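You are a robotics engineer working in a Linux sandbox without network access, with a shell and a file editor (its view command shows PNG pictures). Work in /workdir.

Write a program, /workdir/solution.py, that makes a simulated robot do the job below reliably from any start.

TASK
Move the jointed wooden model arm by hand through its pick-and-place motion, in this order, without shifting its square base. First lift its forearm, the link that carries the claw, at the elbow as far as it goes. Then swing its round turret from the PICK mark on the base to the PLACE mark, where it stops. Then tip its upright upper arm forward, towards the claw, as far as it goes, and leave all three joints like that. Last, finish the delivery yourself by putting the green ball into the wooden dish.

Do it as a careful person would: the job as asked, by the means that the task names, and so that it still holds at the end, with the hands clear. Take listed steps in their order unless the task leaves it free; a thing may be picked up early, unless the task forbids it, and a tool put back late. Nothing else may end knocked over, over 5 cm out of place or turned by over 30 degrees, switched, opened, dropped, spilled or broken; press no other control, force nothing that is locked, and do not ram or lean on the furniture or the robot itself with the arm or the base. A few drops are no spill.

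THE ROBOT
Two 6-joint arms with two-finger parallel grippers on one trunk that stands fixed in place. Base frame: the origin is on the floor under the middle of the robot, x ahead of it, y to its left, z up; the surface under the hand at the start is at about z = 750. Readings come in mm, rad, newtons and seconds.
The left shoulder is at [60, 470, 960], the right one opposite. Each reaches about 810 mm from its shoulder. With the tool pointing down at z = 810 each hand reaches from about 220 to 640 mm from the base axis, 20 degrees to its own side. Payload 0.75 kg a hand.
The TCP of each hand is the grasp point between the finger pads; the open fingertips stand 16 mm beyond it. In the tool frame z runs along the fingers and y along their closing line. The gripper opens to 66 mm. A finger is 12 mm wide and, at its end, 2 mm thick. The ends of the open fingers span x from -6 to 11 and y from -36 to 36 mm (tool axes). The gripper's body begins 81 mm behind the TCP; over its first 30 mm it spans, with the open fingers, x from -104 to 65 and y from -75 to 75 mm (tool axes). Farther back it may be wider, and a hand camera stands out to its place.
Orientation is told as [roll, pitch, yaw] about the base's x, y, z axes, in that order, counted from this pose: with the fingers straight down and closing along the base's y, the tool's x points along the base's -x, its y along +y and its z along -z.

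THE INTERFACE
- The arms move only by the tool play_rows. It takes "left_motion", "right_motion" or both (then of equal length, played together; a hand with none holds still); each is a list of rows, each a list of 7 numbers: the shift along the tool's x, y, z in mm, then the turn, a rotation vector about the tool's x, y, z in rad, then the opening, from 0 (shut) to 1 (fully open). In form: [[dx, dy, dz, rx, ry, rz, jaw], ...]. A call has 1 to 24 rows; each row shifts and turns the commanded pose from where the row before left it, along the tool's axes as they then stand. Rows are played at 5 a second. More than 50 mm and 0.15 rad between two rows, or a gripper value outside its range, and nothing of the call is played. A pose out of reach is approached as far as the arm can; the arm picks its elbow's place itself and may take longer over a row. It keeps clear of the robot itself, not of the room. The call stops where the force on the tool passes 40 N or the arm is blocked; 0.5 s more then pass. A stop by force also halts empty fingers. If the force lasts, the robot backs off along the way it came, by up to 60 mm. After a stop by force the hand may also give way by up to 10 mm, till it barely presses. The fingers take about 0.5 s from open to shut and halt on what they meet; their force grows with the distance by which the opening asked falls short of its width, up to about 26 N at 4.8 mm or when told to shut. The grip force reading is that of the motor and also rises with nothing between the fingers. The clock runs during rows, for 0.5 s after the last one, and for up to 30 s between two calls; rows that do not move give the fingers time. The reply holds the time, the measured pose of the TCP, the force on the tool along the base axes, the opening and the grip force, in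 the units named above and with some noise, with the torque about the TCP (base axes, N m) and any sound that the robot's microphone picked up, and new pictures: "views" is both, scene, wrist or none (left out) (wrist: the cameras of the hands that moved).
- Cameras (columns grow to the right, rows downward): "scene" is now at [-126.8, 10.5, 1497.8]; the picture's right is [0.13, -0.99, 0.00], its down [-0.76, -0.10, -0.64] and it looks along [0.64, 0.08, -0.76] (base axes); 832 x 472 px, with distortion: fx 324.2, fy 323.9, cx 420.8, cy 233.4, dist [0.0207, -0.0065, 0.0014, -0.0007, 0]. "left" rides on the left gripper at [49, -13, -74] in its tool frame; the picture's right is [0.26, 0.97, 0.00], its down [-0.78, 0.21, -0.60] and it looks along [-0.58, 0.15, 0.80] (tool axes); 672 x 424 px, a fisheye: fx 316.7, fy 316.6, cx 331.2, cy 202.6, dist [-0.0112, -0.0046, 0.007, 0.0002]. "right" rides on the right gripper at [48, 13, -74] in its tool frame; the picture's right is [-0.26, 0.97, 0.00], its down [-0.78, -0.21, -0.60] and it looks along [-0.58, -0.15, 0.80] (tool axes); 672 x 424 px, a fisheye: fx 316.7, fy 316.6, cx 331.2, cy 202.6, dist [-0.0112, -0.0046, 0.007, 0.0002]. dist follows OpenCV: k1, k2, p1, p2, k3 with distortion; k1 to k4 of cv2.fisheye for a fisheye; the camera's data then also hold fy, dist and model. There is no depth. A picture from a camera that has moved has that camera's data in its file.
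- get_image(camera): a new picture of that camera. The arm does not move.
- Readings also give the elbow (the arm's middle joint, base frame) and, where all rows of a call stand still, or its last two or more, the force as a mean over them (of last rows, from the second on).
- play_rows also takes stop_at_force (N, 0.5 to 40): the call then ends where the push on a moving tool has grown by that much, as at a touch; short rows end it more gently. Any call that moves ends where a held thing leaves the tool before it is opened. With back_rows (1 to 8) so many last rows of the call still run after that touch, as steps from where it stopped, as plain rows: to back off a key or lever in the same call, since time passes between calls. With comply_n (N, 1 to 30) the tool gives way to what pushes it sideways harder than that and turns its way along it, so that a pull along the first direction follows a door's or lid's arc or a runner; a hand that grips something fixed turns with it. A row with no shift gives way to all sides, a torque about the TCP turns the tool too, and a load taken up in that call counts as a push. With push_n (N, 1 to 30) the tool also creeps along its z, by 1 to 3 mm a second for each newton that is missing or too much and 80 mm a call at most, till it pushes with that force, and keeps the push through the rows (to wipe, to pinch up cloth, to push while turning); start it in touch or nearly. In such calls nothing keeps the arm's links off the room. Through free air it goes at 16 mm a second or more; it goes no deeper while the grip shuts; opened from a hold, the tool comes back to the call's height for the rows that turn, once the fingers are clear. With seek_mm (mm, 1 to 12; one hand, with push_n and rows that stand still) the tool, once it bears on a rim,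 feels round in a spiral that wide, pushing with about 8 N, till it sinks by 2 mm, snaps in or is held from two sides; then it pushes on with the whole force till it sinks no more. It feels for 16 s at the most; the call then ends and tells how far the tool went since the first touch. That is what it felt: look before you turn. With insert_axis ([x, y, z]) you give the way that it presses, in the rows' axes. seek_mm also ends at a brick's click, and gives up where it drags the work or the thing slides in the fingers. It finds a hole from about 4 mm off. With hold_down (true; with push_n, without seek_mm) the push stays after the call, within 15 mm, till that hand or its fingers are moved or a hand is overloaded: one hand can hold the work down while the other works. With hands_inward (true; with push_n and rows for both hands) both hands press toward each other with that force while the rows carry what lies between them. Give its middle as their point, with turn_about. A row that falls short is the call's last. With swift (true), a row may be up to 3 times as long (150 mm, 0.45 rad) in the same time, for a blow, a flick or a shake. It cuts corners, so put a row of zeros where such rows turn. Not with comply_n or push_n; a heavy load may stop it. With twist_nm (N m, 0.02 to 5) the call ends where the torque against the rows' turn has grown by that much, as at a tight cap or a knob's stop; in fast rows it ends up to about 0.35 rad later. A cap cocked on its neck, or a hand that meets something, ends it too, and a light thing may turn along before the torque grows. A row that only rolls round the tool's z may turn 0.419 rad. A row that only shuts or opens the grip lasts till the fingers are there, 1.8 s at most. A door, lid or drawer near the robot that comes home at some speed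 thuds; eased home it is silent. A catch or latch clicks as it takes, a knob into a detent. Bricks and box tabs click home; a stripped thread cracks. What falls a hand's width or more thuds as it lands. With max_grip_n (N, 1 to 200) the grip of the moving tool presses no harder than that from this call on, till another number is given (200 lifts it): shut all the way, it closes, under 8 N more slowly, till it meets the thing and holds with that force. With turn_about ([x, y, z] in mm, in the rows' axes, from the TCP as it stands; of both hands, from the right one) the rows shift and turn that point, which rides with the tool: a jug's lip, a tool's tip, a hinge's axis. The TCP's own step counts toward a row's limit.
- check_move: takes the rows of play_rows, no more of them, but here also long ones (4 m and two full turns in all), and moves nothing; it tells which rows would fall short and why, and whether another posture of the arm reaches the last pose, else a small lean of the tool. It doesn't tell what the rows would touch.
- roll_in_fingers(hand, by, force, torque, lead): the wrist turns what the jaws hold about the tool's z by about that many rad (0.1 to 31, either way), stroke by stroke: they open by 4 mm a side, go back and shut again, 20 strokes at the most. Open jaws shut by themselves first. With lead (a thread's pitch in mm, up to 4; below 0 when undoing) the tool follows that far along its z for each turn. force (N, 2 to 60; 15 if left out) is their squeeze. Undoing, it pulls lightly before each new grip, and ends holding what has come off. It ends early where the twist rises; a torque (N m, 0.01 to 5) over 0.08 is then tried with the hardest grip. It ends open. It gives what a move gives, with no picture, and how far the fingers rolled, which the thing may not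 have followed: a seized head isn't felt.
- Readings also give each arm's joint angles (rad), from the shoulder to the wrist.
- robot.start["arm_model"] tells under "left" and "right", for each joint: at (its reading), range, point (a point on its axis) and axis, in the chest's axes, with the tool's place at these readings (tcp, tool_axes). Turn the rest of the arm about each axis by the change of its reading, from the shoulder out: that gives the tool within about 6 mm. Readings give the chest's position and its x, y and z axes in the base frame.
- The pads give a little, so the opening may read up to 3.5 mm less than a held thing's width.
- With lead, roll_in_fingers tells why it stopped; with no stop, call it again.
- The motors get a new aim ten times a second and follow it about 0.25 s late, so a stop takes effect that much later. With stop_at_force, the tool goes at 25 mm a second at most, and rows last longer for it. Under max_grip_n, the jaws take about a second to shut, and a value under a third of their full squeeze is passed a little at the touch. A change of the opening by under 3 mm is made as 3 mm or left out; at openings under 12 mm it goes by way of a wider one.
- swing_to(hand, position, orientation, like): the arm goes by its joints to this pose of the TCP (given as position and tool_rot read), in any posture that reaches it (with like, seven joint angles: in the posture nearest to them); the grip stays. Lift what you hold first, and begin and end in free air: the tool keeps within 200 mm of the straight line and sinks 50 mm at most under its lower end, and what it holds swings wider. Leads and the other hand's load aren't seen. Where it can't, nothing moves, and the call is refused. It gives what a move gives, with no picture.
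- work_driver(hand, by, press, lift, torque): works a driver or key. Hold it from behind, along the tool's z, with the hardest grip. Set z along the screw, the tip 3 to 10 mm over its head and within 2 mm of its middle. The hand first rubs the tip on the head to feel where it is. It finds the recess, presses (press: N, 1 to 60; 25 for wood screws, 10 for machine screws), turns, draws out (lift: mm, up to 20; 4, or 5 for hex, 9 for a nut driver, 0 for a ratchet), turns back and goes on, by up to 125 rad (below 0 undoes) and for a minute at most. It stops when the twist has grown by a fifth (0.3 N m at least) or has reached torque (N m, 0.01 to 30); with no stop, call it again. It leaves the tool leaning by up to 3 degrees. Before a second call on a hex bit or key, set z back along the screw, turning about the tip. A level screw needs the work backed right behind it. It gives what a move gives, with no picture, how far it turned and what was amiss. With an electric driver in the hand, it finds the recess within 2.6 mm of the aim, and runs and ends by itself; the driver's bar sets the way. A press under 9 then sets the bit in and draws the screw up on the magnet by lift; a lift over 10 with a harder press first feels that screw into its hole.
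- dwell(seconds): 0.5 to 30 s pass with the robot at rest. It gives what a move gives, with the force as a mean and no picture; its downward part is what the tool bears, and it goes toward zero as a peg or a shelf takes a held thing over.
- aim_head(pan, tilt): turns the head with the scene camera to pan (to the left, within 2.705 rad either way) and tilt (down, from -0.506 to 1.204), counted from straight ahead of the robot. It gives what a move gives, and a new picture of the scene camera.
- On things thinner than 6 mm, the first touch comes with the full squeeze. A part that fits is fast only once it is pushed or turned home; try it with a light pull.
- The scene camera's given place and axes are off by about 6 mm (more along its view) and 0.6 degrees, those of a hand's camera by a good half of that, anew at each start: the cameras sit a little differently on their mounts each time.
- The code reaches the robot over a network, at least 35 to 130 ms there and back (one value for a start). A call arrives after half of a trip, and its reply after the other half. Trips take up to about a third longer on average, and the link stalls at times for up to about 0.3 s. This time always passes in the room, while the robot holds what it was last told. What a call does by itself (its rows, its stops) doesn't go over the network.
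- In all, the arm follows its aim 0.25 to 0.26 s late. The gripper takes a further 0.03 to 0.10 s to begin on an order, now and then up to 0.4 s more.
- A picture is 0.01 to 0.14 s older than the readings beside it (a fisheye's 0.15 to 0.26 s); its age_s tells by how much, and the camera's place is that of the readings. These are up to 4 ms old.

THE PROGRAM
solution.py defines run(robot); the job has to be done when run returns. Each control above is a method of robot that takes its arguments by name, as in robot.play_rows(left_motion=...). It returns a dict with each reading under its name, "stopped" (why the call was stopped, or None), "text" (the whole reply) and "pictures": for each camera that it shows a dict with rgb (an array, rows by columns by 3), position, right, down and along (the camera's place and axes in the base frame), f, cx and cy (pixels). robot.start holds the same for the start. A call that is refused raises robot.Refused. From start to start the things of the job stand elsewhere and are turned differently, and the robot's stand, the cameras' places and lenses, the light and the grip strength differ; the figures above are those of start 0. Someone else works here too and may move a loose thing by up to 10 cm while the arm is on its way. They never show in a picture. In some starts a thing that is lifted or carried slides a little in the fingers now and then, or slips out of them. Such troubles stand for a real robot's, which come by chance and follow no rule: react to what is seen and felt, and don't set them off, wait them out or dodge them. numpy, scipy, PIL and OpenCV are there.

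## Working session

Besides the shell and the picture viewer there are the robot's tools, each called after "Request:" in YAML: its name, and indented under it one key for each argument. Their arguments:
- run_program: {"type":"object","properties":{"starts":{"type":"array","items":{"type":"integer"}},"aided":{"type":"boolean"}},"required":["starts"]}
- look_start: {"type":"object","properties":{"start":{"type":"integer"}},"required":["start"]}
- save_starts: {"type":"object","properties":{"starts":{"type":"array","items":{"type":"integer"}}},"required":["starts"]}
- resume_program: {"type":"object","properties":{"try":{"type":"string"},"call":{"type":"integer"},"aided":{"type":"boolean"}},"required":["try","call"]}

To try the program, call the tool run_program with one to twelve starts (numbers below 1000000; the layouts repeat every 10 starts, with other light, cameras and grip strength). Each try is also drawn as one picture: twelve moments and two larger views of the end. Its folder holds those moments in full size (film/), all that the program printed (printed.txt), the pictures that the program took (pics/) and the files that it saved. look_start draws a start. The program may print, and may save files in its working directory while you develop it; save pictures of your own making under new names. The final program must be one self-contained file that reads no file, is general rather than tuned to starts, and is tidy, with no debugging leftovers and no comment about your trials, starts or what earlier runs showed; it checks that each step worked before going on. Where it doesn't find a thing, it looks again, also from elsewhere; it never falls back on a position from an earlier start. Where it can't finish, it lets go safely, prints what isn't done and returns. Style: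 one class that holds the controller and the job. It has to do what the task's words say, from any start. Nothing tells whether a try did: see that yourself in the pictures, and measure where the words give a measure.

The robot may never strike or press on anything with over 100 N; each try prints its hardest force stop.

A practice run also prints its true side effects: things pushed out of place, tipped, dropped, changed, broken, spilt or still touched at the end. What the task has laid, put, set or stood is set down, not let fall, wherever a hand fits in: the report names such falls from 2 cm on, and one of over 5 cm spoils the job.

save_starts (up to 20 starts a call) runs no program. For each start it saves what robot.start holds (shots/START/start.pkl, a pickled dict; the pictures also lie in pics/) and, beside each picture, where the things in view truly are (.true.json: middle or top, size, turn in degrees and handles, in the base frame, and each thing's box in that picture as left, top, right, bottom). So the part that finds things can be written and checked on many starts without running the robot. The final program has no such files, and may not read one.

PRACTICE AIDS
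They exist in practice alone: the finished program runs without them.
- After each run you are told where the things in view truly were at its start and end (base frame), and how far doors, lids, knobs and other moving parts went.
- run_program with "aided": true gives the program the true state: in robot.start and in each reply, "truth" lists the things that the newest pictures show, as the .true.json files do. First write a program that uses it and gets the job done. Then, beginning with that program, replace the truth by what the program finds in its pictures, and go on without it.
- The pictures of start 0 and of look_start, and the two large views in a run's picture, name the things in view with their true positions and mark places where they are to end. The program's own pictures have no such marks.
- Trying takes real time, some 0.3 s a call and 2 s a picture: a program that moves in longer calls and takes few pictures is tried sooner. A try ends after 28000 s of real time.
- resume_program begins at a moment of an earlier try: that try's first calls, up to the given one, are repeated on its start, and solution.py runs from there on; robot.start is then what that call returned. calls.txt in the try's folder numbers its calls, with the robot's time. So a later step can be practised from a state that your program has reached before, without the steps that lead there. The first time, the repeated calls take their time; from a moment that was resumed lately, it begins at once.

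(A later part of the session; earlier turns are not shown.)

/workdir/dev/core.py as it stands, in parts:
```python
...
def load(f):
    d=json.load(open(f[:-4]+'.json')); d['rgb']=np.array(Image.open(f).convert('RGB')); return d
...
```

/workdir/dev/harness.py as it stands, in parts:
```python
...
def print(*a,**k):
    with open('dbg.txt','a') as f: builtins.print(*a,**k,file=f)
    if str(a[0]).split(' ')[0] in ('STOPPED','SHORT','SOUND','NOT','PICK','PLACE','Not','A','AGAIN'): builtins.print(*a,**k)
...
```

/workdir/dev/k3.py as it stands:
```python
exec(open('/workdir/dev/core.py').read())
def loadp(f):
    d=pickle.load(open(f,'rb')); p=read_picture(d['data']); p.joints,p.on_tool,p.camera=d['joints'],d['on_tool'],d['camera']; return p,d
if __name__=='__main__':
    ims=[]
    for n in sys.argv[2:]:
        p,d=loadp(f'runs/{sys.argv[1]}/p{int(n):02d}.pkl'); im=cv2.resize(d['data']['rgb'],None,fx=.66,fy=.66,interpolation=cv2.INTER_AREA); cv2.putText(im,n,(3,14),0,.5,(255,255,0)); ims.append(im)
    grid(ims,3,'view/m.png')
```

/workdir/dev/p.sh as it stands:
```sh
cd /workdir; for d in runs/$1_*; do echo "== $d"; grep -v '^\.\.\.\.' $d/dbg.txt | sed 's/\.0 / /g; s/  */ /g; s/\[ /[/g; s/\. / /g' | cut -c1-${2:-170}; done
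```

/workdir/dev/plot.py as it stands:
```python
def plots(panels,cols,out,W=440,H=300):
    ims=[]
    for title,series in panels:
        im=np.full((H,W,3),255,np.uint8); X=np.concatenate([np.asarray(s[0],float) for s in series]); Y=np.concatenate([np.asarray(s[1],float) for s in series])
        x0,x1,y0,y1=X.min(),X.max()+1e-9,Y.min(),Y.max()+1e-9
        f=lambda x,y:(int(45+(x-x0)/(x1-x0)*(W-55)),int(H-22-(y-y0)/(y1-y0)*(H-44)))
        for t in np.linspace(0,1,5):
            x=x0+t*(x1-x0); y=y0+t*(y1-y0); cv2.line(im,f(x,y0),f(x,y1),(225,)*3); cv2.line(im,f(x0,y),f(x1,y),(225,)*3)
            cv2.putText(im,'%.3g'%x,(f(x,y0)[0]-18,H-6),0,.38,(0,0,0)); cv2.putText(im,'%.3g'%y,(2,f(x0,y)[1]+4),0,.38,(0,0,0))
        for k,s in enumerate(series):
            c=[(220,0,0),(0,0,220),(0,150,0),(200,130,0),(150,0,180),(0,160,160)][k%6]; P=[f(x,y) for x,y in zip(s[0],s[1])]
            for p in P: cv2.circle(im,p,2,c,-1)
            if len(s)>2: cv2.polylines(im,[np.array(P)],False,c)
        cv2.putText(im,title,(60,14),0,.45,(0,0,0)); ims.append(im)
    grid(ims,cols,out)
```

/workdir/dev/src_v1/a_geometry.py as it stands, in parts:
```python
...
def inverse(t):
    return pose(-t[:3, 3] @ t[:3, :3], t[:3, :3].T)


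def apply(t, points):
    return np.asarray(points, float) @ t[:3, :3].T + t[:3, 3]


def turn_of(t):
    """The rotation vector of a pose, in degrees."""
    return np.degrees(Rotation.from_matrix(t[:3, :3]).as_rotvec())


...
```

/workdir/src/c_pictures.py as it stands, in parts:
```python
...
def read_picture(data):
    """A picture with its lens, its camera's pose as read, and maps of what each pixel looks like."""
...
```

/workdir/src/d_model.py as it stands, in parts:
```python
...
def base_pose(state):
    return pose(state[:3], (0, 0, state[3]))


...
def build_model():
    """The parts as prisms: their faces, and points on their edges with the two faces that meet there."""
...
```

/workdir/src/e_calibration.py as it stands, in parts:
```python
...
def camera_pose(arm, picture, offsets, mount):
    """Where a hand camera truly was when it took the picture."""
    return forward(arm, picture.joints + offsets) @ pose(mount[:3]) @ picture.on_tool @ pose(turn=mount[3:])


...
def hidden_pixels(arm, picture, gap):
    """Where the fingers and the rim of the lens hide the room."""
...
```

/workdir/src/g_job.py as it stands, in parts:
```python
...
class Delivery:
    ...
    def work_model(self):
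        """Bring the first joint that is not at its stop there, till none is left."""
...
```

Request:
run_program:
  starts: [31,33,35,38,39,40,42,44]

```text
start 31: the program ran to its end; ended at 201 s after 115 calls; force stops 0; side effects: none; picture: runs/021_start31/film.png
truly, at the start (base frame, mm): wooden forearm middle [593.0, -4.0, 946.0], turned to 21.9 degrees (shut 0.0, open 50.0); wooden turret middle [590.0, 113.0, 791.0], turned to 0.0 degrees (shut 0.0, open 90.0); wooden upper arm middle [590.0, 105.0, 884.0], turned to 25.0 degrees (shut 0.0, open 25.0); green ball middle [545.0, -239.0, 766.0], turned 172.0 degrees; wooden dish top [340.0, -179.0, 754.0], turned -176.0 degrees; upper wing nut middle [573.0, 100.0, 939.0], turned to -0.0 degrees (shut 0.0, open -180.0); blue claw tab middle [575.0, -48.0, 952.0], turned to -6.0 degrees (shut -6.0, open 16.0); wooden dish middle [340.0, -179.0, 765.0], turned -176.0 degrees; lamp shade middle [576.0, -304.0, 1127.0], turned to -0.0 degrees (shut 0.0, open -35.0); lower wing nut middle [567.0, 110.0, 830.0], turned to 0.0 degrees (shut 0.0, open -180.0); wooden arm middle [590.0, 110.0, 762.0], turned -90.0 degrees; green ball seat middle [550.0, -130.0, 752.0], turned -90.0 degrees
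truly, at the end (base frame, mm): wooden forearm middle [432.0, 106.0, 938.0], turned to 50.0 degrees (shut 0.0, open 50.0); wooden turret middle [593.0, 110.0, 791.0], turned to 89.7 degrees (shut 0.0, open 90.0); wooden upper arm middle [563.0, 110.0, 877.0], turned to 0.3 degrees (shut 0.0, open 25.0); green ball middle [335.0, -180.0, 770.0], turned -167.0 degrees; wooden dish top [340.0, -179.0, 754.0], turned -176.0 degrees; upper wing nut middle [535.0, 126.0, 925.0], turned to -0.0 degrees (shut 0.0, open -180.0); blue claw tab middle [388.0, 124.0, 946.0], turned to -6.0 degrees (shut -6.0, open 16.0); lower wing nut middle [590.0, 133.0, 830.0], turned to -0.0 degrees (shut 0.0, open -180.0); wooden arm middle [590.0, 110.0, 762.0], turned -90.0 degrees; kitchen scale tare button middle [599.0, 338.0, 769.0], slid to -0.0 (shut 0.0, open 2.0); pencil middle [710.0, 270.0, 754.0], turned -10.0 degrees; lamp shade middle [576.0, -304.0, 1127.0], turned to -0.0 degrees (shut 0.0, open -35.0); kitchen scale middle [680.0, 400.0, 759.0], turned -85.0 degrees; wooden dish middle [340.0, -179.0, 765.0], turned -176.0 degrees; yellow ball middle [650.0, -130.0, 770.0], turned -90.0 degrees; green ball seat middle [550.0, -130.0, 752.0], turned -90.0 degrees
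truly, parts that move: wooden forearm turns from 0 (shut) to 50 (open) degrees: 21.9 at the start, 21.2 to 50 on the way, 50 at the end; wooden turret turns from 0 (shut) to 90 (open) degrees: 0 at the start, 0 to 89.7 on the way, 89.7 at the end; wooden upper arm turns from 0 (shut) to 25 (open) degrees: 25 at the start, 0.2 to 25 on the way, 0.3 at the end; upper wing nut turns from 0 (shut) to -180 (open) degrees: -0 at the start, -0 to -0 on the way, -0 at the end; blue claw tab turns from -6 (shut) to 16 (open) degrees: -6 at the start, -6 to -6 on the way, -6 at the end; lamp shade turns from 0 (shut) to -35 (open) degrees: -0 at the start, -0 to -0 on the way, -0 at the end; lower wing nut turns from 0 (shut) to -180 (open) degrees: 0 at the start, 0 to 0 on the way, -0 at the end; kitchen scale tare button slides from 0 (shut) to 2 (open) mm: -0 at the start, -0 to -0 on the way, -0 at the end

start 33: the program ran to its end; ended at 204 s after 116 calls; force stops 0; side effects: none; picture: runs/021_start33/film.png
truly, at the start (base frame, mm): wooden forearm middle [593.0, -4.0, 946.0], turned to 21.9 degrees (shut 0.0, open 50.0); wooden turret middle [590.0, 113.0, 791.0], turned to 0.0 degrees (shut 0.0, open 90.0); wooden upper arm middle [590.0, 105.0, 884.0], turned to 25.0 degrees (shut 0.0, open 25.0); green ball middle [562.0, -44.0, 766.0], turned 119.0 degrees; wooden dish top [381.0, -174.0, 754.0], turned 91.0 degrees; blue claw tab middle [575.0, -47.0, 952.0], turned to -6.0 degrees (shut -6.0, open 16.0); wooden dish middle [381.0, -174.0, 765.0], turned 91.0 degrees; upper wing nut middle [573.0, 100.0, 939.0], turned to -0.0 degrees (shut 0.0, open -180.0); lamp shade middle [576.0, -304.0, 1127.0], turned to -0.0 degrees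 (shut 0.0, open -35.0); green ball seat middle [550.0, -130.0, 752.0], turned -90.0 degrees
truly, at the end (base frame, mm): wooden forearm middle [431.0, 107.0, 937.0], turned to 50.0 degrees (shut 0.0, open 50.0); wooden turret middle [592.0, 110.0, 791.0], turned to 89.8 degrees (shut 0.0, open 90.0); wooden upper arm middle [562.0, 110.0, 877.0], turned to 0.1 degrees (shut 0.0, open 25.0); green ball middle [377.0, -173.0, 770.0], turned 123.0 degrees; wooden dish top [382.0, -174.0, 754.0], turned 91.0 degrees; upper wing nut middle [535.0, 127.0, 925.0], turned to -0.0 degrees (shut 0.0, open -180.0); blue claw tab middle [388.0, 125.0, 946.0], turned to -6.0 degrees (shut -6.0, open 16.0); lower wing nut middle [589.0, 133.0, 830.0], turned to -0.0 degrees (shut 0.0, open -180.0); kitchen scale tare button middle [599.0, 338.0, 769.0], slid to -0.0 (shut 0.0, open 2.0); wooden arm middle [589.0, 110.0, 762.0], turned -90.0 degrees; pencil middle [710.0, 270.0, 754.0], turned -10.0 degrees; lamp shade middle [576.0, -304.0, 1127.0], turned to -0.0 degrees (shut 0.0, open -35.0); kitchen scale middle [680.0, 400.0, 759.0], turned -85.0 degrees; wooden dish middle [382.0, -174.0, 765.0], turned 91.0 degrees; yellow ball middle [650.0, -130.0, 770.0], turned -90.0 degrees; green ball seat middle [550.0, -130.0, 752.0], turned -90.0 degrees
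truly, parts that move: wooden forearm turns from 0 (shut) to 50 (open) degrees: 21.9 at the start, 21.9 to 50 on the way, 50 at the end; wooden turret turns from 0 (shut) to 90 (open) degrees: 0 at the start, 0 to 90 on the way, 89.8 at the end; wooden upper arm turns from 0 (shut) to 25 (open) degrees: 25 at the start, -0 to 25 on the way, 0.1 at the end; blue claw tab turns from -6 (shut) to 16 (open) degrees: -6 at the start, -6 to -6 on the way, -6 at the end; upper wing nut turns from 0 (shut) to -180 (open) degrees: -0 at the start, -0 to -0 on the way, -0 at the end; lamp shade turns from 0 (shut) to -35 (open) degrees: -0 at the start, -0 to -0 on the way, -0 at the end; kitchen scale tare button slides from 0 (shut) to 2 (open) mm: -0 at the start, -0 to -0 on the way, -0 at the end; lower wing nut turns from 0 (shut) to -180 (open) degrees: 0 at the start, 0 to 0 on the way, -0 at the end

start 35: the program ran to its end; ended at 203 s after 115 calls; force stops 0; side effects: none; picture: runs/021_start35/film.png
truly, at the start (base frame, mm): wooden forearm middle [543.0, 46.0, 946.0], turned to 21.9 degrees (shut 0.0, open 50.0); wooden turret middle [540.0, 163.0, 791.0], turned to 0.0 degrees (shut 0.0, open 90.0); wooden upper arm middle [540.0, 155.0, 884.0], turned to 25.0 degrees (shut 0.0, open 25.0); green ball middle [516.0, -140.0, 766.0], turned -137.0 degrees; wooden dish top [371.0, -205.0, 754.0], turned -47.0 degrees; blue claw tab middle [525.0, 3.0, 952.0], turned to -6.0 degrees (shut -6.0, open 16.0); upper wing nut middle [523.0, 150.0, 939.0], turned to -0.0 degrees (shut 0.0, open -180.0); lamp shade middle [526.0, -254.0, 1127.0], turned to -0.0 degrees (shut 0.0, open -35.0); wooden dish middle [371.0, -205.0, 765.0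], turned -47.0 degrees; lower wing nut middle [517.0, 160.0, 830.0], turned to 0.0 degrees (shut 0.0, open -180.0); green ball seat middle [500.0, -80.0, 752.0], turned -90.0 degrees; lamp arm middle [693.0, -159.0, 1189.0], turned to -0.0 degrees (shut 0.0, open 30.0); wooden arm middle [540.0, 160.0, 762.0], turned -90.0 degrees; yellow ball middle [600.0, -80.0, 770.0], turned -90.0 degrees
truly, at the end (base frame, mm): wooden forearm middle [381.0, 158.0, 937.0], turned to 50.0 degrees (shut 0.0, open 50.0); wooden turret middle [542.0, 160.0, 791.0], turned to 89.8 degrees (shut 0.0, open 90.0); wooden upper arm middle [512.0, 160.0, 877.0], turned to 0.1 degrees (shut 0.0, open 25.0); green ball middle [366.0, -207.0, 770.0], turned -132.0 degrees; wooden dish top [371.0, -205.0, 754.0], turned -47.0 degrees; upper wing nut middle [485.0, 177.0, 925.0], turned to -0.0 degrees (shut 0.0, open -180.0); blue claw tab middle [338.0, 176.0, 946.0], turned to -6.0 degrees (shut -6.0, open 16.0); lower wing nut middle [539.0, 184.0, 830.0], turned to -0.0 degrees (shut 0.0, open -180.0); wooden arm middle [539.0, 160.0, 762.0], turned -90.0 degrees; kitchen scale tare button middle [549.0, 388.0, 769.0], slid to -0.0 (shut 0.0, open 2.0); lamp shade middle [526.0, -254.0, 1127.0], turned to -0.0 degrees (shut 0.0, open -35.0); pencil middle [660.0, 320.0, 754.0], turned -10.0 degrees; kitchen scale middle [630.0, 450.0, 759.0], turned -85.0 degrees; wooden dish middle [371.0, -205.0, 765.0], turned -47.0 degrees; yellow ball middle [600.0, -80.0, 770.0], turned -90.0 degrees; green ball seat middle [500.0, -80.0, 752.0], turned -90.0 degrees
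truly, parts that move: wooden forearm turns from 0 (shut) to 50 (open) degrees: 21.9 at the start, 21.9 to 50 on the way, 50 at the end; wooden turret turns from 0 (shut) to 90 (open) degrees: 0 at the start, 0 to 90 on the way, 89.8 at the end; wooden upper arm turns from 0 (shut) to 25 (open) degrees: 25 at the start, -0 to 25 on the way, 0.1 at the end; blue claw tab turns from -6 (shut) to 16 (open) degrees: -6 at the start, -6 to -6 on the way, -6 at the end; upper wing nut turns from 0 (shut) to -180 (open) degrees: -0 at the start, -0 to -0 on the way, -0 at the end; lamp shade turns from 0 (shut) to -35 (open) degrees: -0 at the start, -0 to -0 on the way, -0 at the end; lower wing nut turns from 0 (shut) to -180 (open) degrees: 0 at the start, 0 to 0 on the way, -0 at the end; lamp arm turns from 0 (shut) to 30 (open) degrees: -0 at the start, -0 to -0 on the way, -0 at the end

start 38: the program ran to its end; ended at 201 s after 114 calls; force stops 0; side effects: none; picture: runs/021_start38/film.png
truly, at the start (base frame, mm): wooden forearm middle [543.0, 46.0, 946.0], turned to 21.9 degrees (shut 0.0, open 50.0); wooden turret middle [540.0, 163.0, 791.0], turned to 0.0 degrees (shut 0.0, open 90.0); wooden upper arm middle [540.0, 155.0, 884.0], turned to 25.0 degrees (shut 0.0, open 25.0); green ball middle [531.0, -119.0, 766.0], turned 95.0 degrees; wooden dish top [392.0, -130.0, 754.0], turned 10.0 degrees; upper wing nut middle [523.0, 150.0, 939.0], turned to -0.0 degrees (shut 0.0, open -180.0); blue claw tab middle [525.0, 3.0, 952.0], turned to -6.0 degrees (shut -6.0, open 16.0); lower wing nut middle [517.0, 160.0, 830.0], turned to 0.0 degrees (shut 0.0, open -180.0); lamp shade middle [526.0, -254.0, 1127.0], turned to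 -0.0 degrees (shut 0.0, open -35.0); wooden dish middle [392.0, -130.0, 765.0], turned 10.0 degrees; wooden arm middle [540.0, 160.0, 762.0], turned -90.0 degrees; green ball seat middle [500.0, -80.0, 752.0], turned -90.0 degrees; kitchen scale tare button middle [549.0, 388.0, 769.0], slid to -0.0 (shut 0.0, open 2.0); lamp arm middle [693.0, -159.0, 1189.0], turned to -0.0 degrees (shut 0.0, open 30.0); yellow ball middle [600.0, -80.0, 770.0], turned -90.0 degrees
truly, at the end (base frame, mm): wooden forearm middle [380.0, 159.0, 937.0], turned to 50.0 degrees (shut 0.0, open 50.0); wooden turret middle [541.0, 160.0, 791.0], turned to 90.0 degrees (shut 0.0, open 90.0); wooden upper arm middle [511.0, 160.0, 877.0], turned to -0.0 degrees (shut 0.0, open 25.0); green ball middle [387.0, -128.0, 770.0], turned 104.0 degrees; wooden dish top [392.0, -130.0, 754.0], turned 10.0 degrees; upper wing nut middle [484.0, 177.0, 925.0], turned to 0.0 degrees (shut 0.0, open -180.0); blue claw tab middle [337.0, 177.0, 945.0], turned to -6.0 degrees (shut -6.0, open 16.0); lower wing nut middle [539.0, 183.0, 830.0], turned to 0.0 degrees (shut 0.0, open -180.0); wooden arm middle [538.0, 160.0, 762.0], turned -91.0 degrees; kitchen scale tare button middle [549.0, 388.0, 769.0], slid to -0.0 (shut 0.0, open 2.0); lamp shade middle [526.0, -254.0, 1127.0], turned to -0.0 degrees (shut 0.0, open -35.0); pencil middle [660.0, 320.0, 754.0], turned -10.0 degrees; kitchen scale middle [630.0, 450.0, 759.0], turned -85.0 degrees; wooden dish middle [392.0, -130.0, 765.0], turned 10.0 degrees; yellow ball middle [600.0, -80.0, 770.0], turned -90.0 degrees; green ball seat middle [500.0, -80.0, 752.0], turned -90.0 degrees
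truly, parts that move: wooden forearm turns from 0 (shut) to 50 (open) degrees: 21.9 at the start, 21.6 to 50 on the way, 50 at the end; wooden turret turns from 0 (shut) to 90 (open) degrees: 0 at the start, 0 to 90 on the way, 90 at the end; wooden upper arm turns from 0 (shut) to 25 (open) degrees: 25 at the start, -0 to 25 on the way, -0 at the end; upper wing nut turns from 0 (shut) to -180 (open) degrees: -0 at the start, -0 to -0 on the way, 0 at the end; blue claw tab turns from -6 (shut) to 16 (open) degrees: -6 at the start, -6 to -6 on the way, -6 at the end; lower wing nut turns from 0 (shut) to -180 (open) degrees: 0 at the start, 0 to 0 on the way, 0 at the end; lamp shade turns from 0 (shut) to -35 (open) degrees: -0 at the start, -0 to -0 on the way, -0 at the end; kitchen scale tare button slides from 0 (shut) to 2 (open) mm: -0 at the start, -0 to -0 on the way, -0 at the end

start 39: the simulator could not run this start; take another

start 40: the program ran to its end; ended at 232 s after 129 calls; force stops 0; side effects: none; picture: runs/021_start40/film.png
truly, at the start (base frame, mm): wooden forearm middle [593.0, 46.0, 946.0], turned to 21.9 degrees (shut 0.0, open 50.0); wooden turret middle [590.0, 163.0, 791.0], turned to 0.0 degrees (shut 0.0, open 90.0); wooden upper arm middle [590.0, 155.0, 884.0], turned to 25.0 degrees (shut 0.0, open 25.0); green ball middle [577.0, -131.0, 766.0], turned 47.0 degrees; wooden dish top [436.0, -261.0, 754.0], turned 152.0 degrees; upper wing nut middle [573.0, 150.0, 939.0], turned to -0.0 degrees (shut 0.0, open -180.0); blue claw tab middle [575.0, 3.0, 952.0], turned to -6.0 degrees (shut -6.0, open 16.0); lamp shade middle [576.0, -254.0, 1127.0], turned to -0.0 degrees (shut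 0.0, open -35.0); lower wing nut middle [567.0, 160.0, 830.0], turned to 0.0 degrees (shut 0.0, open -180.0); wooden dish middle [436.0, -261.0, 765.0], turned 152.0 degrees; wooden arm middle [590.0, 160.0, 762.0], turned -90.0 degrees; green ball seat middle [550.0, -80.0, 752.0], turned -90.0 degrees
truly, at the end (base frame, mm): wooden forearm middle [432.0, 157.0, 937.0], turned to 50.0 degrees (shut 0.0, open 50.0); wooden turret middle [593.0, 160.0, 791.0], turned to 89.8 degrees (shut 0.0, open 90.0); wooden upper arm middle [562.0, 160.0, 877.0], turned to 0.0 degrees (shut 0.0, open 25.0); green ball middle [435.0, -262.0, 770.0], turned 43.0 degrees; wooden dish top [436.0, -261.0, 754.0], turned 152.0 degrees; upper wing nut middle [535.0, 177.0, 925.0], turned to -0.0 degrees (shut 0.0, open -180.0); blue claw tab middle [388.0, 174.0, 945.0], turned to -6.0 degrees (shut -6.0, open 16.0); lower wing nut middle [590.0, 183.0, 830.0], turned to -0.0 degrees (shut 0.0, open -180.0); wooden arm middle [590.0, 160.0, 762.0], turned -90.0 degrees; kitchen scale tare button middle [599.0, 388.0, 769.0], slid to -0.0 (shut 0.0, open 2.0); pencil middle [710.0, 320.0, 754.0], turned -10.0 degrees; kitchen scale middle [680.0, 450.0, 759.0], turned -85.0 degrees; lamp shade middle [576.0, -254.0, 1127.0], turned to -0.0 degrees (shut 0.0, open -35.0); wooden dish middle [436.0, -261.0, 765.0], turned 152.0 degrees; yellow ball middle [650.0, -80.0, 770.0], turned -90.0 degrees; green ball seat middle [550.0, -80.0, 752.0], turned -90.0 degrees
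truly, parts that move: wooden forearm turns from 0 (shut) to 50 (open) degrees: 21.9 at the start, 21.3 to 50 on the way, 50 at the end; wooden turret turns from 0 (shut) to 90 (open) degrees: 0 at the start, 0 to 90 on the way, 89.8 at the end; wooden upper arm turns from 0 (shut) to 25 (open) degrees: 25 at the start, -0 to 25 on the way, 0 at the end; upper wing nut turns from 0 (shut) to -180 (open) degrees: -0 at the start, -0 to -0 on the way, -0 at the end; blue claw tab turns from -6 (shut) to 16 (open) degrees: -6 at the start, -6 to -6 on the way, -6 at the end; lamp shade turns from 0 (shut) to -35 (open) degrees: -0 at the start, -0 to -0 on the way, -0 at the end; lower wing nut turns from 0 (shut) to -180 (open) degrees: 0 at the start, 0 to 0 on the way, -0 at the end; kitchen scale tare button slides from 0 (shut) to 2 (open) mm: -0 at the start, -0 to -0 on the way, -0 at the end

start 42: the program ran to its end; ended at 220 s after 121 calls; force stops 0; side effects: none; picture: runs/021_start42/film.png
truly, at the start (base frame, mm): wooden forearm middle [593.0, 96.0, 946.0], turned to 21.9 degrees (shut 0.0, open 50.0); wooden turret middle [590.0, 213.0, 791.0], turned to 0.0 degrees (shut 0.0, open 90.0); wooden upper arm middle [590.0, 205.0, 884.0], turned to 25.0 degrees (shut 0.0, open 25.0); green ball middle [568.0, -74.0, 766.0], turned 162.0 degrees; wooden dish top [485.0, -181.0, 754.0], turned 50.0 degrees; lamp shade middle [576.0, -204.0, 1127.0], turned to -0.0 degrees (shut 0.0, open -35.0); blue claw tab middle [575.0, 53.0, 952.0], turned to -6.0 degrees (shut -6.0, open 16.0); upper wing nut middle [573.0, 200.0, 939.0], turned to -0.0 degrees (shut 0.0, open -180.0); wooden dish middle [485.0, -181.0, 765.0],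 turned 50.0 degrees; lower wing nut middle [567.0, 210.0, 830.0], turned to 0.0 degrees (shut 0.0, open -180.0); green ball seat middle [550.0, -30.0, 752.0], turned -90.0 degrees
truly, at the end (base frame, mm): wooden forearm middle [430.0, 209.0, 935.0], turned to 49.1 degrees (shut 0.0, open 50.0); wooden turret middle [592.0, 209.0, 791.0], turned to 90.0 degrees (shut 0.0, open 90.0); wooden upper arm middle [561.0, 210.0, 877.0], turned to 0.0 degrees (shut 0.0, open 25.0); green ball middle [483.0, -179.0, 770.0], turned 158.0 degrees; wooden dish top [485.0, -181.0, 754.0], turned 50.0 degrees; upper wing nut middle [534.0, 227.0, 925.0], turned to 0.0 degrees (shut 0.0, open -180.0); blue claw tab middle [387.0, 227.0, 943.0], turned to -6.0 degrees (shut -6.0, open 16.0); lower wing nut middle [589.0, 233.0, 830.0], turned to 0.0 degrees (shut 0.0, open -180.0); wooden arm middle [589.0, 209.0, 762.0], turned -91.0 degrees; kitchen scale tare button middle [599.0, 438.0, 769.0], slid to -0.0 (shut 0.0, open 2.0); pencil middle [710.0, 370.0, 754.0], turned -10.0 degrees; kitchen scale middle [680.0, 500.0, 759.0], turned -85.0 degrees; lamp shade middle [576.0, -204.0, 1127.0], turned to -0.0 degrees (shut 0.0, open -35.0); wooden dish middle [485.0, -181.0, 765.0], turned 50.0 degrees; yellow ball middle [650.0, -30.0, 770.0], turned -90.0 degrees; green ball seat middle [550.0, -30.0, 752.0], turned -90.0 degrees
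truly, parts that move: wooden forearm turns from 0 (shut) to 50 (open) degrees: 21.9 at the start, 20.2 to 50 on the way, 49.1 at the end; wooden turret turns from 0 (shut) to 90 (open) degrees: 0 at the start, 0 to 90 on the way, 90 at the end; wooden upper arm turns from 0 (shut) to 25 (open) degrees: 25 at the start, -0 to 25 on the way, 0 at the end; lamp shade turns from 0 (shut) to -35 (open) degrees: -0 at the start, -0 to -0 on the way, -0 at the end; blue claw tab turns from -6 (shut) to 16 (open) degrees: -6 at the start, -6 to -6 on the way, -6 at the end; upper wing nut turns from 0 (shut) to -180 (open) degrees: -0 at the start, -0 to -0 on the way, 0 at the end; lower wing nut turns from 0 (shut) to -180 (open) degrees: 0 at the start, 0 to 0 on the way, 0 at the end; kitchen scale tare button slides from 0 (shut) to 2 (open) mm: -0 at the start, -0 to -0 on the way, -0 at the end

start 44: the program ran to its end; ended at 211 s after 118 calls; force stops 0; side effects: none; picture: runs/021_start44/film.png
truly, at the start (base frame, mm): wooden forearm middle [543.0, 46.0, 946.0], turned to 21.9 degrees (shut 0.0, open 50.0); wooden turret middle [540.0, 163.0, 791.0], turned to 0.0 degrees (shut 0.0, open 90.0); wooden upper arm middle [540.0, 155.0, 884.0], turned to 25.0 degrees (shut 0.0, open 25.0); green ball middle [536.0, -43.0, 766.0], turned 37.0 degrees; wooden dish top [415.0, -101.0, 754.0], turned 56.0 degrees; blue claw tab middle [525.0, 3.0, 952.0], turned to -6.0 degrees (shut -6.0, open 16.0); lamp shade middle [526.0, -254.0, 1127.0], turned to -0.0 degrees (shut 0.0, open -35.0); upper wing nut middle [523.0, 150.0, 939.0], turned to -0.0 degrees (shut 0.0, open -180.0); wooden dish middle [415.0, -101.0, 765.0], turned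 56.0 degrees; lower wing nut middle [517.0, 160.0, 830.0], turned to 0.0 degrees (shut 0.0, open -180.0); green ball seat middle [500.0, -80.0, 752.0], turned -90.0 degrees; lamp arm middle [693.0, -159.0, 1189.0], turned to -0.0 degrees (shut 0.0, open 30.0)
truly, at the end (base frame, mm): wooden forearm middle [381.0, 157.0, 937.0], turned to 49.9 degrees (shut 0.0, open 50.0); wooden turret middle [543.0, 160.0, 791.0], turned to 89.8 degrees (shut 0.0, open 90.0); wooden upper arm middle [512.0, 160.0, 877.0], turned to 0.0 degrees (shut 0.0, open 25.0); green ball middle [412.0, -100.0, 770.0], turned 43.0 degrees; wooden dish top [415.0, -101.0, 754.0], turned 56.0 degrees; upper wing nut middle [485.0, 177.0, 925.0], turned to -0.0 degrees (shut 0.0, open -180.0); blue claw tab middle [338.0, 174.0, 945.0], turned to -6.0 degrees (shut -6.0, open 16.0); lower wing nut middle [540.0, 183.0, 830.0], turned to -0.0 degrees (shut 0.0, open -180.0); wooden arm middle [540.0, 160.0, 762.0], turned -90.0 degrees; kitchen scale tare button middle [549.0, 388.0, 769.0], slid to -0.0 (shut 0.0, open 2.0); lamp shade middle [526.0, -254.0, 1127.0], turned to -0.0 degrees (shut 0.0, open -35.0); pencil middle [660.0, 320.0, 754.0], turned -10.0 degrees; kitchen scale middle [630.0, 450.0, 759.0], turned -85.0 degrees; wooden dish middle [415.0, -101.0, 765.0], turned 56.0 degrees; yellow ball middle [600.0, -80.0, 770.0], turned -90.0 degrees; green ball seat middle [500.0, -80.0, 752.0], turned -90.0 degrees
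truly, parts that move: wooden forearm turns from 0 (shut) to 50 (open) degrees: 21.9 at the start, 20.9 to 50 on the way, 49.9 at the end; wooden turret turns from 0 (shut) to 90 (open) degrees: 0 at the start, 0 to 90 on the way, 89.8 at the end; wooden upper arm turns from 0 (shut) to 25 (open) degrees: 25 at the start, -0 to 25 on the way, 0 at the end; blue claw tab turns from -6 (shut) to 16 (open) degrees: -6 at the start, -6 to -6 on the way, -6 at the end; lamp shade turns from 0 (shut) to -35 (open) degrees: -0 at the start, -0 to -0 on the way, -0 at the end; upper wing nut turns from 0 (shut) to -180 (open) degrees: -0 at the start, -0 to -0 on the way, -0 at the end; lower wing nut turns from 0 (shut) to -180 (open) degrees: 0 at the start, 0 to 0 on the way, -0 at the end; lamp arm turns from 0 (shut) to 30 (open) degrees: -0 at the start, -0 to -0 on the way, -0 at the end
```

```bash
cd /workdir; for d in runs/020_* runs/021_*; do echo "== $d $(grep -m1 ' g head' $d/dbg.txt | cut -c1-60) $(grep -c 'pinch' $d/dbg.txt) $(grep -c ' g hand' $d/dbg.txt)"; done; ls runs/021_start40; sh dev/p.sh 021 | sed -n '/start40/,/start42/p'
```

```text
== runs/020_start20    17 g head [ 576.6 -141.6  766.4] 0.90/0.82/79 0.34/0.44/4 3 3
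== runs/020_start21    17 g head [ 542.7 -250.2  766.4] 0.94/1.00/94 0.31/0.45/4 3 3
== runs/020_start22    17 g head [564.2 -69.5 766.4] 0.89/0.89/85 0.22/0.44/41 3 6
== runs/020_start24    17 g head [547.7 -47.3 766.3] 0.96/0.89/84 0.43/0.41/38 3 3
== runs/020_start26    17 g head [445.4  39.4 766.4] 0.93/0.79/73 0.56/0.46/48 3 3
== runs/020_start27    17 g head [483.1 -31.4 766.3] 0.93/0.98/90 0.22/0.43/40 3 3
== runs/021_start31    17 g head [ 556.2 -244.4  766.4] 0.96/1.00/96 0.21/0.39/3 3 3
== runs/021_start33    17 g head [562.7 -41.5 766.4] 0.92/0.86/82 0.25/0.43/40 3 3
== runs/021_start35    17 g head [ 526.8 -146.3  766.4] 0.95/0.99/93 0.31/0.36/3 3 3
== runs/021_start38    17 g head [ 529.8 -109.6  766.4] 0.91/0.84/79 0.35/0.26/2 3 3
== runs/021_start40    19 g head [ 575.  -128.3  766.3] 0.90/0.91/87 0.26/0.34/3 4 3
== runs/021_start42    17 g head [580.6 -66.9 766.4] 0.94/0.98/92 0.19/0.46/43 3 3
== runs/021_start44    17 g head [528.5 -32.7 766.4] 0.93/0.79/74 0.35/0.34/31 3 3
calls.txt
dbg.txt
film
film.png
log.pkl
p01.pkl
p02.pkl
p03.pkl
p04.pkl
p05.pkl
p06.pkl
p07.pkl
p08.pkl
p09.pkl
p10.pkl
p11.pkl
p12.pkl
p13.pkl
p14.pkl
p15.pkl
p16.pkl
p17.pkl
p18.pkl
p19.pkl
p20.pkl
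p21.pkl
p22.pkl
p23.pkl
p24.pkl
p25.pkl
p26.pkl
pics
printed.txt
solution.py
== runs/021_start40
survey [589.8 154 748.5 -89.9 -0.1 5.1 21.7] [-1.6 -0.3 0.3 5.3 -0.4 1.1] [-1.6 -2 5.6] [-4.4 -1.7 5.9] [2.2 1 2.6]
pinch True [-0.3 -0.4 -0.5] 14 joint 2 [589.6 153.9 748.3 -89.9 0.2 5 49.3] t 85.4
pinch True [1.3 -0.2 -0.2] 14.6 joint 0 [589 153.3 747.9 -89.8 89.3 4.8 48.1] t 128.2
pinch True [1.7 -0.7 0.2] 13.4 joint 2 [589 153.5 747.5 -89.9 89.5 4.8 49.6] t 155.6
pinch True [1.1 -0.9 1.3] 13.6 joint 1 [588.6 153.7 747 -89.8 89 30.4 50 ] t 189.8
 19 g head [575 -128.3 766.3] 0.90/0.91/87 0.26/0.34/32
 20 w head [432.5 -259 770.3] 0.92/0.72/49 0.64/0.34/23
 21 g hand [581.4 -132.3 760.1] 0.93/1.00/92 0.43/0.11/10
 22 g hand [580.6 -132.5 762.5] 0.91/0.96/94 0.34/0.15/9
 23 g hand [579.6 -132.6 763.3] 0.92/0.79/81 0.29/0.24/10
 24 w hand [439.2 -261.7 764.6] 0.72/0.75/27 0.40/0.43/16
 25 g head [437.9 -260.9 766.6] 0.93/1.00/92 0.26/0.36/34
 26 w head [432.4 -258.9 770.3] 0.79/0.74/50 0.64/0.40/27
Done: the three joints stand at their stops and the ball lies in the dish.
== runs/021_start42
```

```bash
cd /workdir; cat dev/core.py; cat dev/k2.py | head -40; nproc; cat runs/021_start31/calls.txt | cut -c1-100 | head -40
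```

```text
import glob,pickle,time,json,sys
import subprocess; DEBUG=[]
exec(subprocess.check_output('cat /workdir/src/*.py | sed -f /workdir/dev/dbg.sed',shell=True,text=True))
np.set_printoptions(precision=2,suppress=True,linewidth=170)
from PIL import Image
def load(f):
    d=json.load(open(f[:-4]+'.json')); d['rgb']=np.array(Image.open(f).convert('RGB')); return d
def truth(f): return {t['name']:t for t in json.load(open(f[:-4]+'.true.json'))['things']}
def grid(ims,cols,out):
    ims=ims+[0*ims[0]]*(-len(ims)%cols)
    Image.fromarray(np.concatenate([np.concatenate(ims[i:i+cols],1) for i in range(0,len(ims),cols)])).save(out)
exec(open('/workdir/dev/plot.py').read())
exec(open('/workdir/dev/core.py').read())
for cam in sys.argv[1:]:
  for n in range(20):
    f=glob.glob(f'shots/{n}/pics/*{cam}.png')[0]; T=truth(glob.glob(f'shots/{n%10}/pics/*scene.png')[0]); p=read_picture(load(f)); out=[]
    for th in (BALL,DISH):
        DEBUG.clear(); t0=time.time(); r=find_round(p,th); DEBUG[2:]=[]; t=T[th.name]; c=np.r_[t.get('centre',t.get('top'))[:2],th.z]
        out.append('%-18s'%(None if r is None else np.round(r-c).astype(int))+' '.join('%.2f/%.2f/%d'%d[:3] for d in DEBUG))
    print(cam,n,' | '.join('%-48s'%o for o in out))
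print(time.time()-t0)
2
1 0.8 s play_rows
2 3.1 s play_rows
3 3.9 s swing_to
4 5.2 s dwell
5 5.2 s get_image
6 6.4 s play_rows
7 8.7 s play_rows
8 9.5 s swing_to
9 10.7 s dwell
10 10.8 s get_image
11 10.9 s get_image
12 14.9 s swing_to
13 15.9 s play_rows
14 17.1 s dwell
15 17.2 s get_image
16 18.9 s play_rows
17 20.1 s dwell
18 20.2 s get_image
19 23.6 s play_rows
20 24.9 s dwell
21 25.0 s get_image
22 27.9 s play_rows
23 29.2 s dwell
24 29.2 s get_image
25 34.8 s play_rows
26 40.1 s play_rows
27 43.9 s play_rows
28 45.1 s dwell
29 45.2 s get_image
30 46.8 s play_rows
31 48.0 s dwell
32 48.0 s get_image
33 50.4 s play_rows
34 51.7 s dwell
35 51.7 s get_image
36 56.2 s play_rows
37 58.0 s play_rows
38 59.5 s play_rows
39 60.7 s play_rows
40 61.8 s play_rows
```

```bash
cd /workdir; cp -r src dev/src_v2; cat > dev/m1.py <<'E'
exec(open('/workdir/dev/core.py').read())
class Rep(Delivery):
    def __init__(s,run):
        s.dir,s.n=run,0
        d=pickle.load(open(f'{run}/p01.pkl','rb')); s.left=d['arm']; s.right=pickle.load(open(f'{run}/p02.pkl','rb'))['arm']; s.n=2
        s.model,s.views,s.stages=build_model(),[],[]; s.out=[]
    def nxt(s):
        s.n+=1; d=pickle.load(open(f'{s.dir}/p{s.n:02d}.pkl','rb')); return read_picture(d['data']),d
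    def picture(s,c): return s.nxt()[0]
    def hand_picture(s,arm):
        p,d=s.nxt(); p.joints,p.on_tool=d['joints'],d['on_tool']; p.camera=camera_pose(arm,p,arm.offsets,arm.mount); p.hidden=hidden_pixels(arm,p,66); s.p=p; return p
    def move(s,*a,**k): pass
    def swing(s,*a,**k): pass
    def pinch_forearm(s,*a): return True
    def lead_joint(s,*a): pass
    def release_forearm(s): pass
    def observe(s,*a,**k):
        b=base_pose(s.state); r=super().observe(*a,**k); v=s.views[-1]
        fb=s.p.camera@inverse(v.camera); m=inverse(b)@fb
        s.out.append('%d/%d/%d'%(np.linalg.norm(m[:3,3]),np.linalg.norm(apply(m,(0,0,190))-(0,0,190)),np.linalg.norm(turn_of(m)))); return r
if __name__=='__main__':
  for run in sorted(glob.glob('runs/02[01]_*')):
    if not glob.glob(run+'/p05.pkl'): continue
    r=Rep(run); t=time.time(); r.work_model(); print(run[-2:],' '.join(r.out),'%.0fs'%(time.time()-t))
E
python3 dev/m1.py
```

```text
20 18/27/6 3/2/0 3/3/0 3/1/0 1/1/0 0/0/0 3/5/0 0/0/0 6/6/0 1/1/0 5/6/0 2/1/0 4/6/0 9s
21 12/6/2 1/2/0 3/2/0 0/0/0 1/1/0 0/0/0 3/4/0 0/0/0 6/6/0 1/0/0 4/5/0 1/1/0 3/4/0 9s
22 12/14/2 1/1/0 1/1/0 0/1/0 0/0/0 0/1/0 3/5/0 0/0/0 5/5/0 0/0/0 4/5/0 1/0/0 3/5/0 9s
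24 23/32/4 1/1/0 3/3/0 5/3/0 0/1/0 0/0/0 3/4/0 1/1/0 6/5/0 2/2/0 0/0/0 1/1/0 0/0/0 9s
26 26/20/3 2/2/0 1/1/0 6/3/0 3/3/0 1/1/0 2/5/0 0/1/0 4/4/0 1/1/0 4/4/0 1/1/0 3/4/0 8s
27 10/10/0 2/2/0 3/2/0 3/2/0 1/1/0 0/0/0 3/3/0 0/0/0 5/5/0 0/0/0 4/4/0 1/3/0 3/5/0 9s
31 6/11/2 1/1/0 2/1/0 0/1/0 1/1/0 1/0/0 2/5/1 0/0/0 6/6/0 1/1/0 4/4/0 1/1/0 4/4/0 9s
33 16/15/1 2/1/0 3/2/0 2/2/0 2/1/0 0/0/0 3/4/0 0/0/0 5/5/0 0/0/0 4/3/0 0/3/0 1/4/0 8s
35 11/14/2 1/0/0 2/1/0 3/2/0 1/1/0 0/0/0 2/4/1 0/0/0 5/5/0 2/2/0 4/4/0 0/3/0 3/4/0 8s
38 13/16/3 2/2/0 3/3/0 2/2/0 1/1/0 0/0/0 2/4/0 0/0/0 5/5/0 1/1/0 5/4/0 1/6/1 3/4/0 8s
40 36/45/7 2/2/0 2/0/0 3/2/0 0/1/0 0/1/0 2/4/0 0/0/0 5/5/0 0/0/0 4/5/0 1/1/0 4/5/0 2/1/0 3/5/0 9s
42 16/22/2 2/1/0 3/2/0 0/1/0 0/0/0 0/0/0 2/4/0 0/0/0 6/6/0 1/1/0 5/5/0 1/2/0 4/6/0 8s
44 13/14/4 3/2/0 2/1/0 3/1/0 6/13/2 3/8/1 2/1/0 1/2/0 3/3/0 3/2/0 2/1/0 6/10/1 4/4/0 9s
```

```bash
cd /workdir; for d in runs/020_* runs/021_*; do [ -f $d/dbg.txt ] && echo "${d: -2} $(grep -o 'joint [012] \[.*\]' $d/dbg.txt | tr -d '[]' | awk '{printf "%s: %s %s %s | ", $2,$7,$8,$9}') $(grep -E ' [gw] hand' $d/dbg.txt | tail -2 | tr -d '[]' | awk '{printf "%s %s  ", $6,$7}')"; done
```

```text
20 2: 0.9 4.7 49.5 | 0: 89.8 5. 49.6 | 1: 90.4 29.6 49.9 |  763.2 0.92/0.75/77  764.3 0.75/0.74/25  
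21 2: -0.4 4.8 49.3 | 0: 89.1 4.9 49.8 | 1: 88.5 30.5 49.7 |  764.8 0.98/0.71/71  768.3 0.60/1.00/32  
22 2: 0.7 4.6 49.3 | 0: 88.9 4.9 49.3 | 1: 89.1 30.5 49.6 |  767. 0.75/0.71/24  767. 0.74/0.69/20  
24 2: -0.5 4.9 49.2 | 0: 90.1 5.8 49.8 | 1: 88.9 31. 50.3 |  763. 0.96/0.84/84  765.2 0.72/0.77/24  
26 2: 1.7 5.4 50.5 | 0: 89.5 5.1 49.6 | 1: 89. 30.6 50.1 |  763.9 0.92/0.91/94  766.8 0.67/0.72/26  
27 2: 0.2 4.7 49.4 | 0: 90.3 5. 48.6 | 1: 89.2 30.6 50.2 |  765.5 0.97/0.86/87  767.6 0.66/0.74/23  
31 2: -0.4 4.7 49.1 | 0: 89.1 5. 49.7 | 1: 90.2 29.6 50.2 |  764.4 0.98/0.73/73  768.8 0.64/0.97/28  
33 2: -0.5 5. 49. | 0: 89.7 5.3 49.7 | 1: 89.7 30.2 50.2 |  765.1 0.96/0.73/78  766.3 0.77/0.83/29  
35 2: 0.2 5.3 49.4 | 0: 89.4 5. 48.9 | 1: 89.1 30.6 50.2 |  763.4 0.94/0.76/76  764.7 0.65/0.68/19  
38 2: -0.1 5. 49.3 | 0: 90.8 5.3 49.8 | 1: 89.5 31.7 51.6 |  765. 0.91/0.79/79  766.7 0.70/0.77/24  
40 2: 0.2 5. 49.3 | 0: 89.3 4.8 48.1 | 2: 89.5 4.8 49.6 | 1: 89. 30.4 50. |  763.3 0.92/0.79/81  764.6 0.72/0.75/27  
42 2: 1.3 4.6 49.4 | 0: 89.6 4.8 49.8 | 1: 89.6 30.6 49.5 |  766.8 0.82/0.71/24  766.3 0.80/0.81/30  
44 2: 1.5 4.7 49.2 | 0: 90.8 4.7 49.2 | 1: 89.5 31.4 51.4 |  765.2 0.89/0.87/33  765.2 0.82/0.73/24  
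```

```bash
cd /workdir; sh dev/p.sh 020 | sed -n '/start22/,/start24/p' | tail -14;  sh dev/p.sh 021 | sed -n '/start44/,$p'; python3 dev/k3.py 020_start22 19 20 21 22 23 24
```

```text
 17 g head [564.2 -69.5 766.4] 0.89/0.89/85 0.22/0.44/41
 18 w head [477.9 -174.9 770.3] 0.84/0.75/51 0.54/0.32/22
 19 g hand [573.9 -72.1 762.4] 0.90/1.00/93 0.34/0.28/23
 20 g hand [572.5 -72.9 764.3] 0.89/1.00/98 0.29/0.42/22
 21 g hand [572.1 -73.1 765.2] 0.94/0.78/81 0.18/0.04/4
 22 g hand [573.8 -72.2 762 ] 0.90/1.00/92 0.33/0.27/22
 23 g hand [572.7 -73.1 764.2] 0.88/1.00/98 0.29/0.37/21
 24 g hand [571 -73.6 765.7] 0.93/0.89/93 0.13/0.04/4
 25 w hand [488.2 -180.3 767 ] 0.75/0.71/24 0.30/0.03/1
 26 w hand [487.7 -180.8 767 ] 0.74/0.69/20 0.32/0.33/9
 27 g head [481.6 -176.9 766.6] 0.94/1.00/92 0.27/0.41/39
 28 w head [477.9 -174.5 770.3] 0.70/0.75/51 0.58/0.32/22
Done: the three joints stand at their stops and the ball lies in the dish.
== runs/020_start24
== runs/021_start44
survey [534.3 160 750.4 -89.2 0 4.4 21.1] [-0.6 0.3 -0.8 0.3 3.9 -2.3] [4.6 5.4 0.4] [2.8 5.6 1 ] [3.8 -2.9 1.3]
pinch True [1.1 -1.5 -0.2] 13.6 joint 2 [533.3 159.9 750.3 -89.2 1.5 4.7 49.2] t 85.2
pinch True [0.9 0.3 -1.3] 14.5 joint 0 [532.8 161.6 750.1 -89.1 90.8 4.7 49.2] t 129.7
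pinch True [2.2 -0.2 -0.7] 13.9 joint 1 [531.8 160 749.9 -89.6 89.5 31.4 51.4] t 165.8
 17 g head [528.5 -32.7 766.4] 0.93/0.79/74 0.35/0.34/31
 18 w head [408 -85.5 770.4] 0.90/0.56/35 0.73/0.28/19
 19 g hand [541.3 -50.1 762.5] 0.95/0.85/78 0.36/0.38/15
 20 g hand [543.6 -50.5 762.7] 0.94/0.86/84 0.20/0.20/6
 21 g hand [543.3 -52 764.3] 0.96/0.83/86 0.27/0.04/4
 22 w hand [424 -109 765.2] 0.89/0.87/33 0.59/0.36/12
 23 w hand [421.3 -109.5 765.2] 0.82/0.73/24 0.46/0.45/13
 24 g head [408.9 -88.8 766.5] 0.92/0.93/83 0.40/0.35/32
 25 w head [408.1 -85.4 770.4] 0.76/0.61/38 0.68/0.37/25
Done: the three joints stand at their stops and the ball lies in the dish.
```

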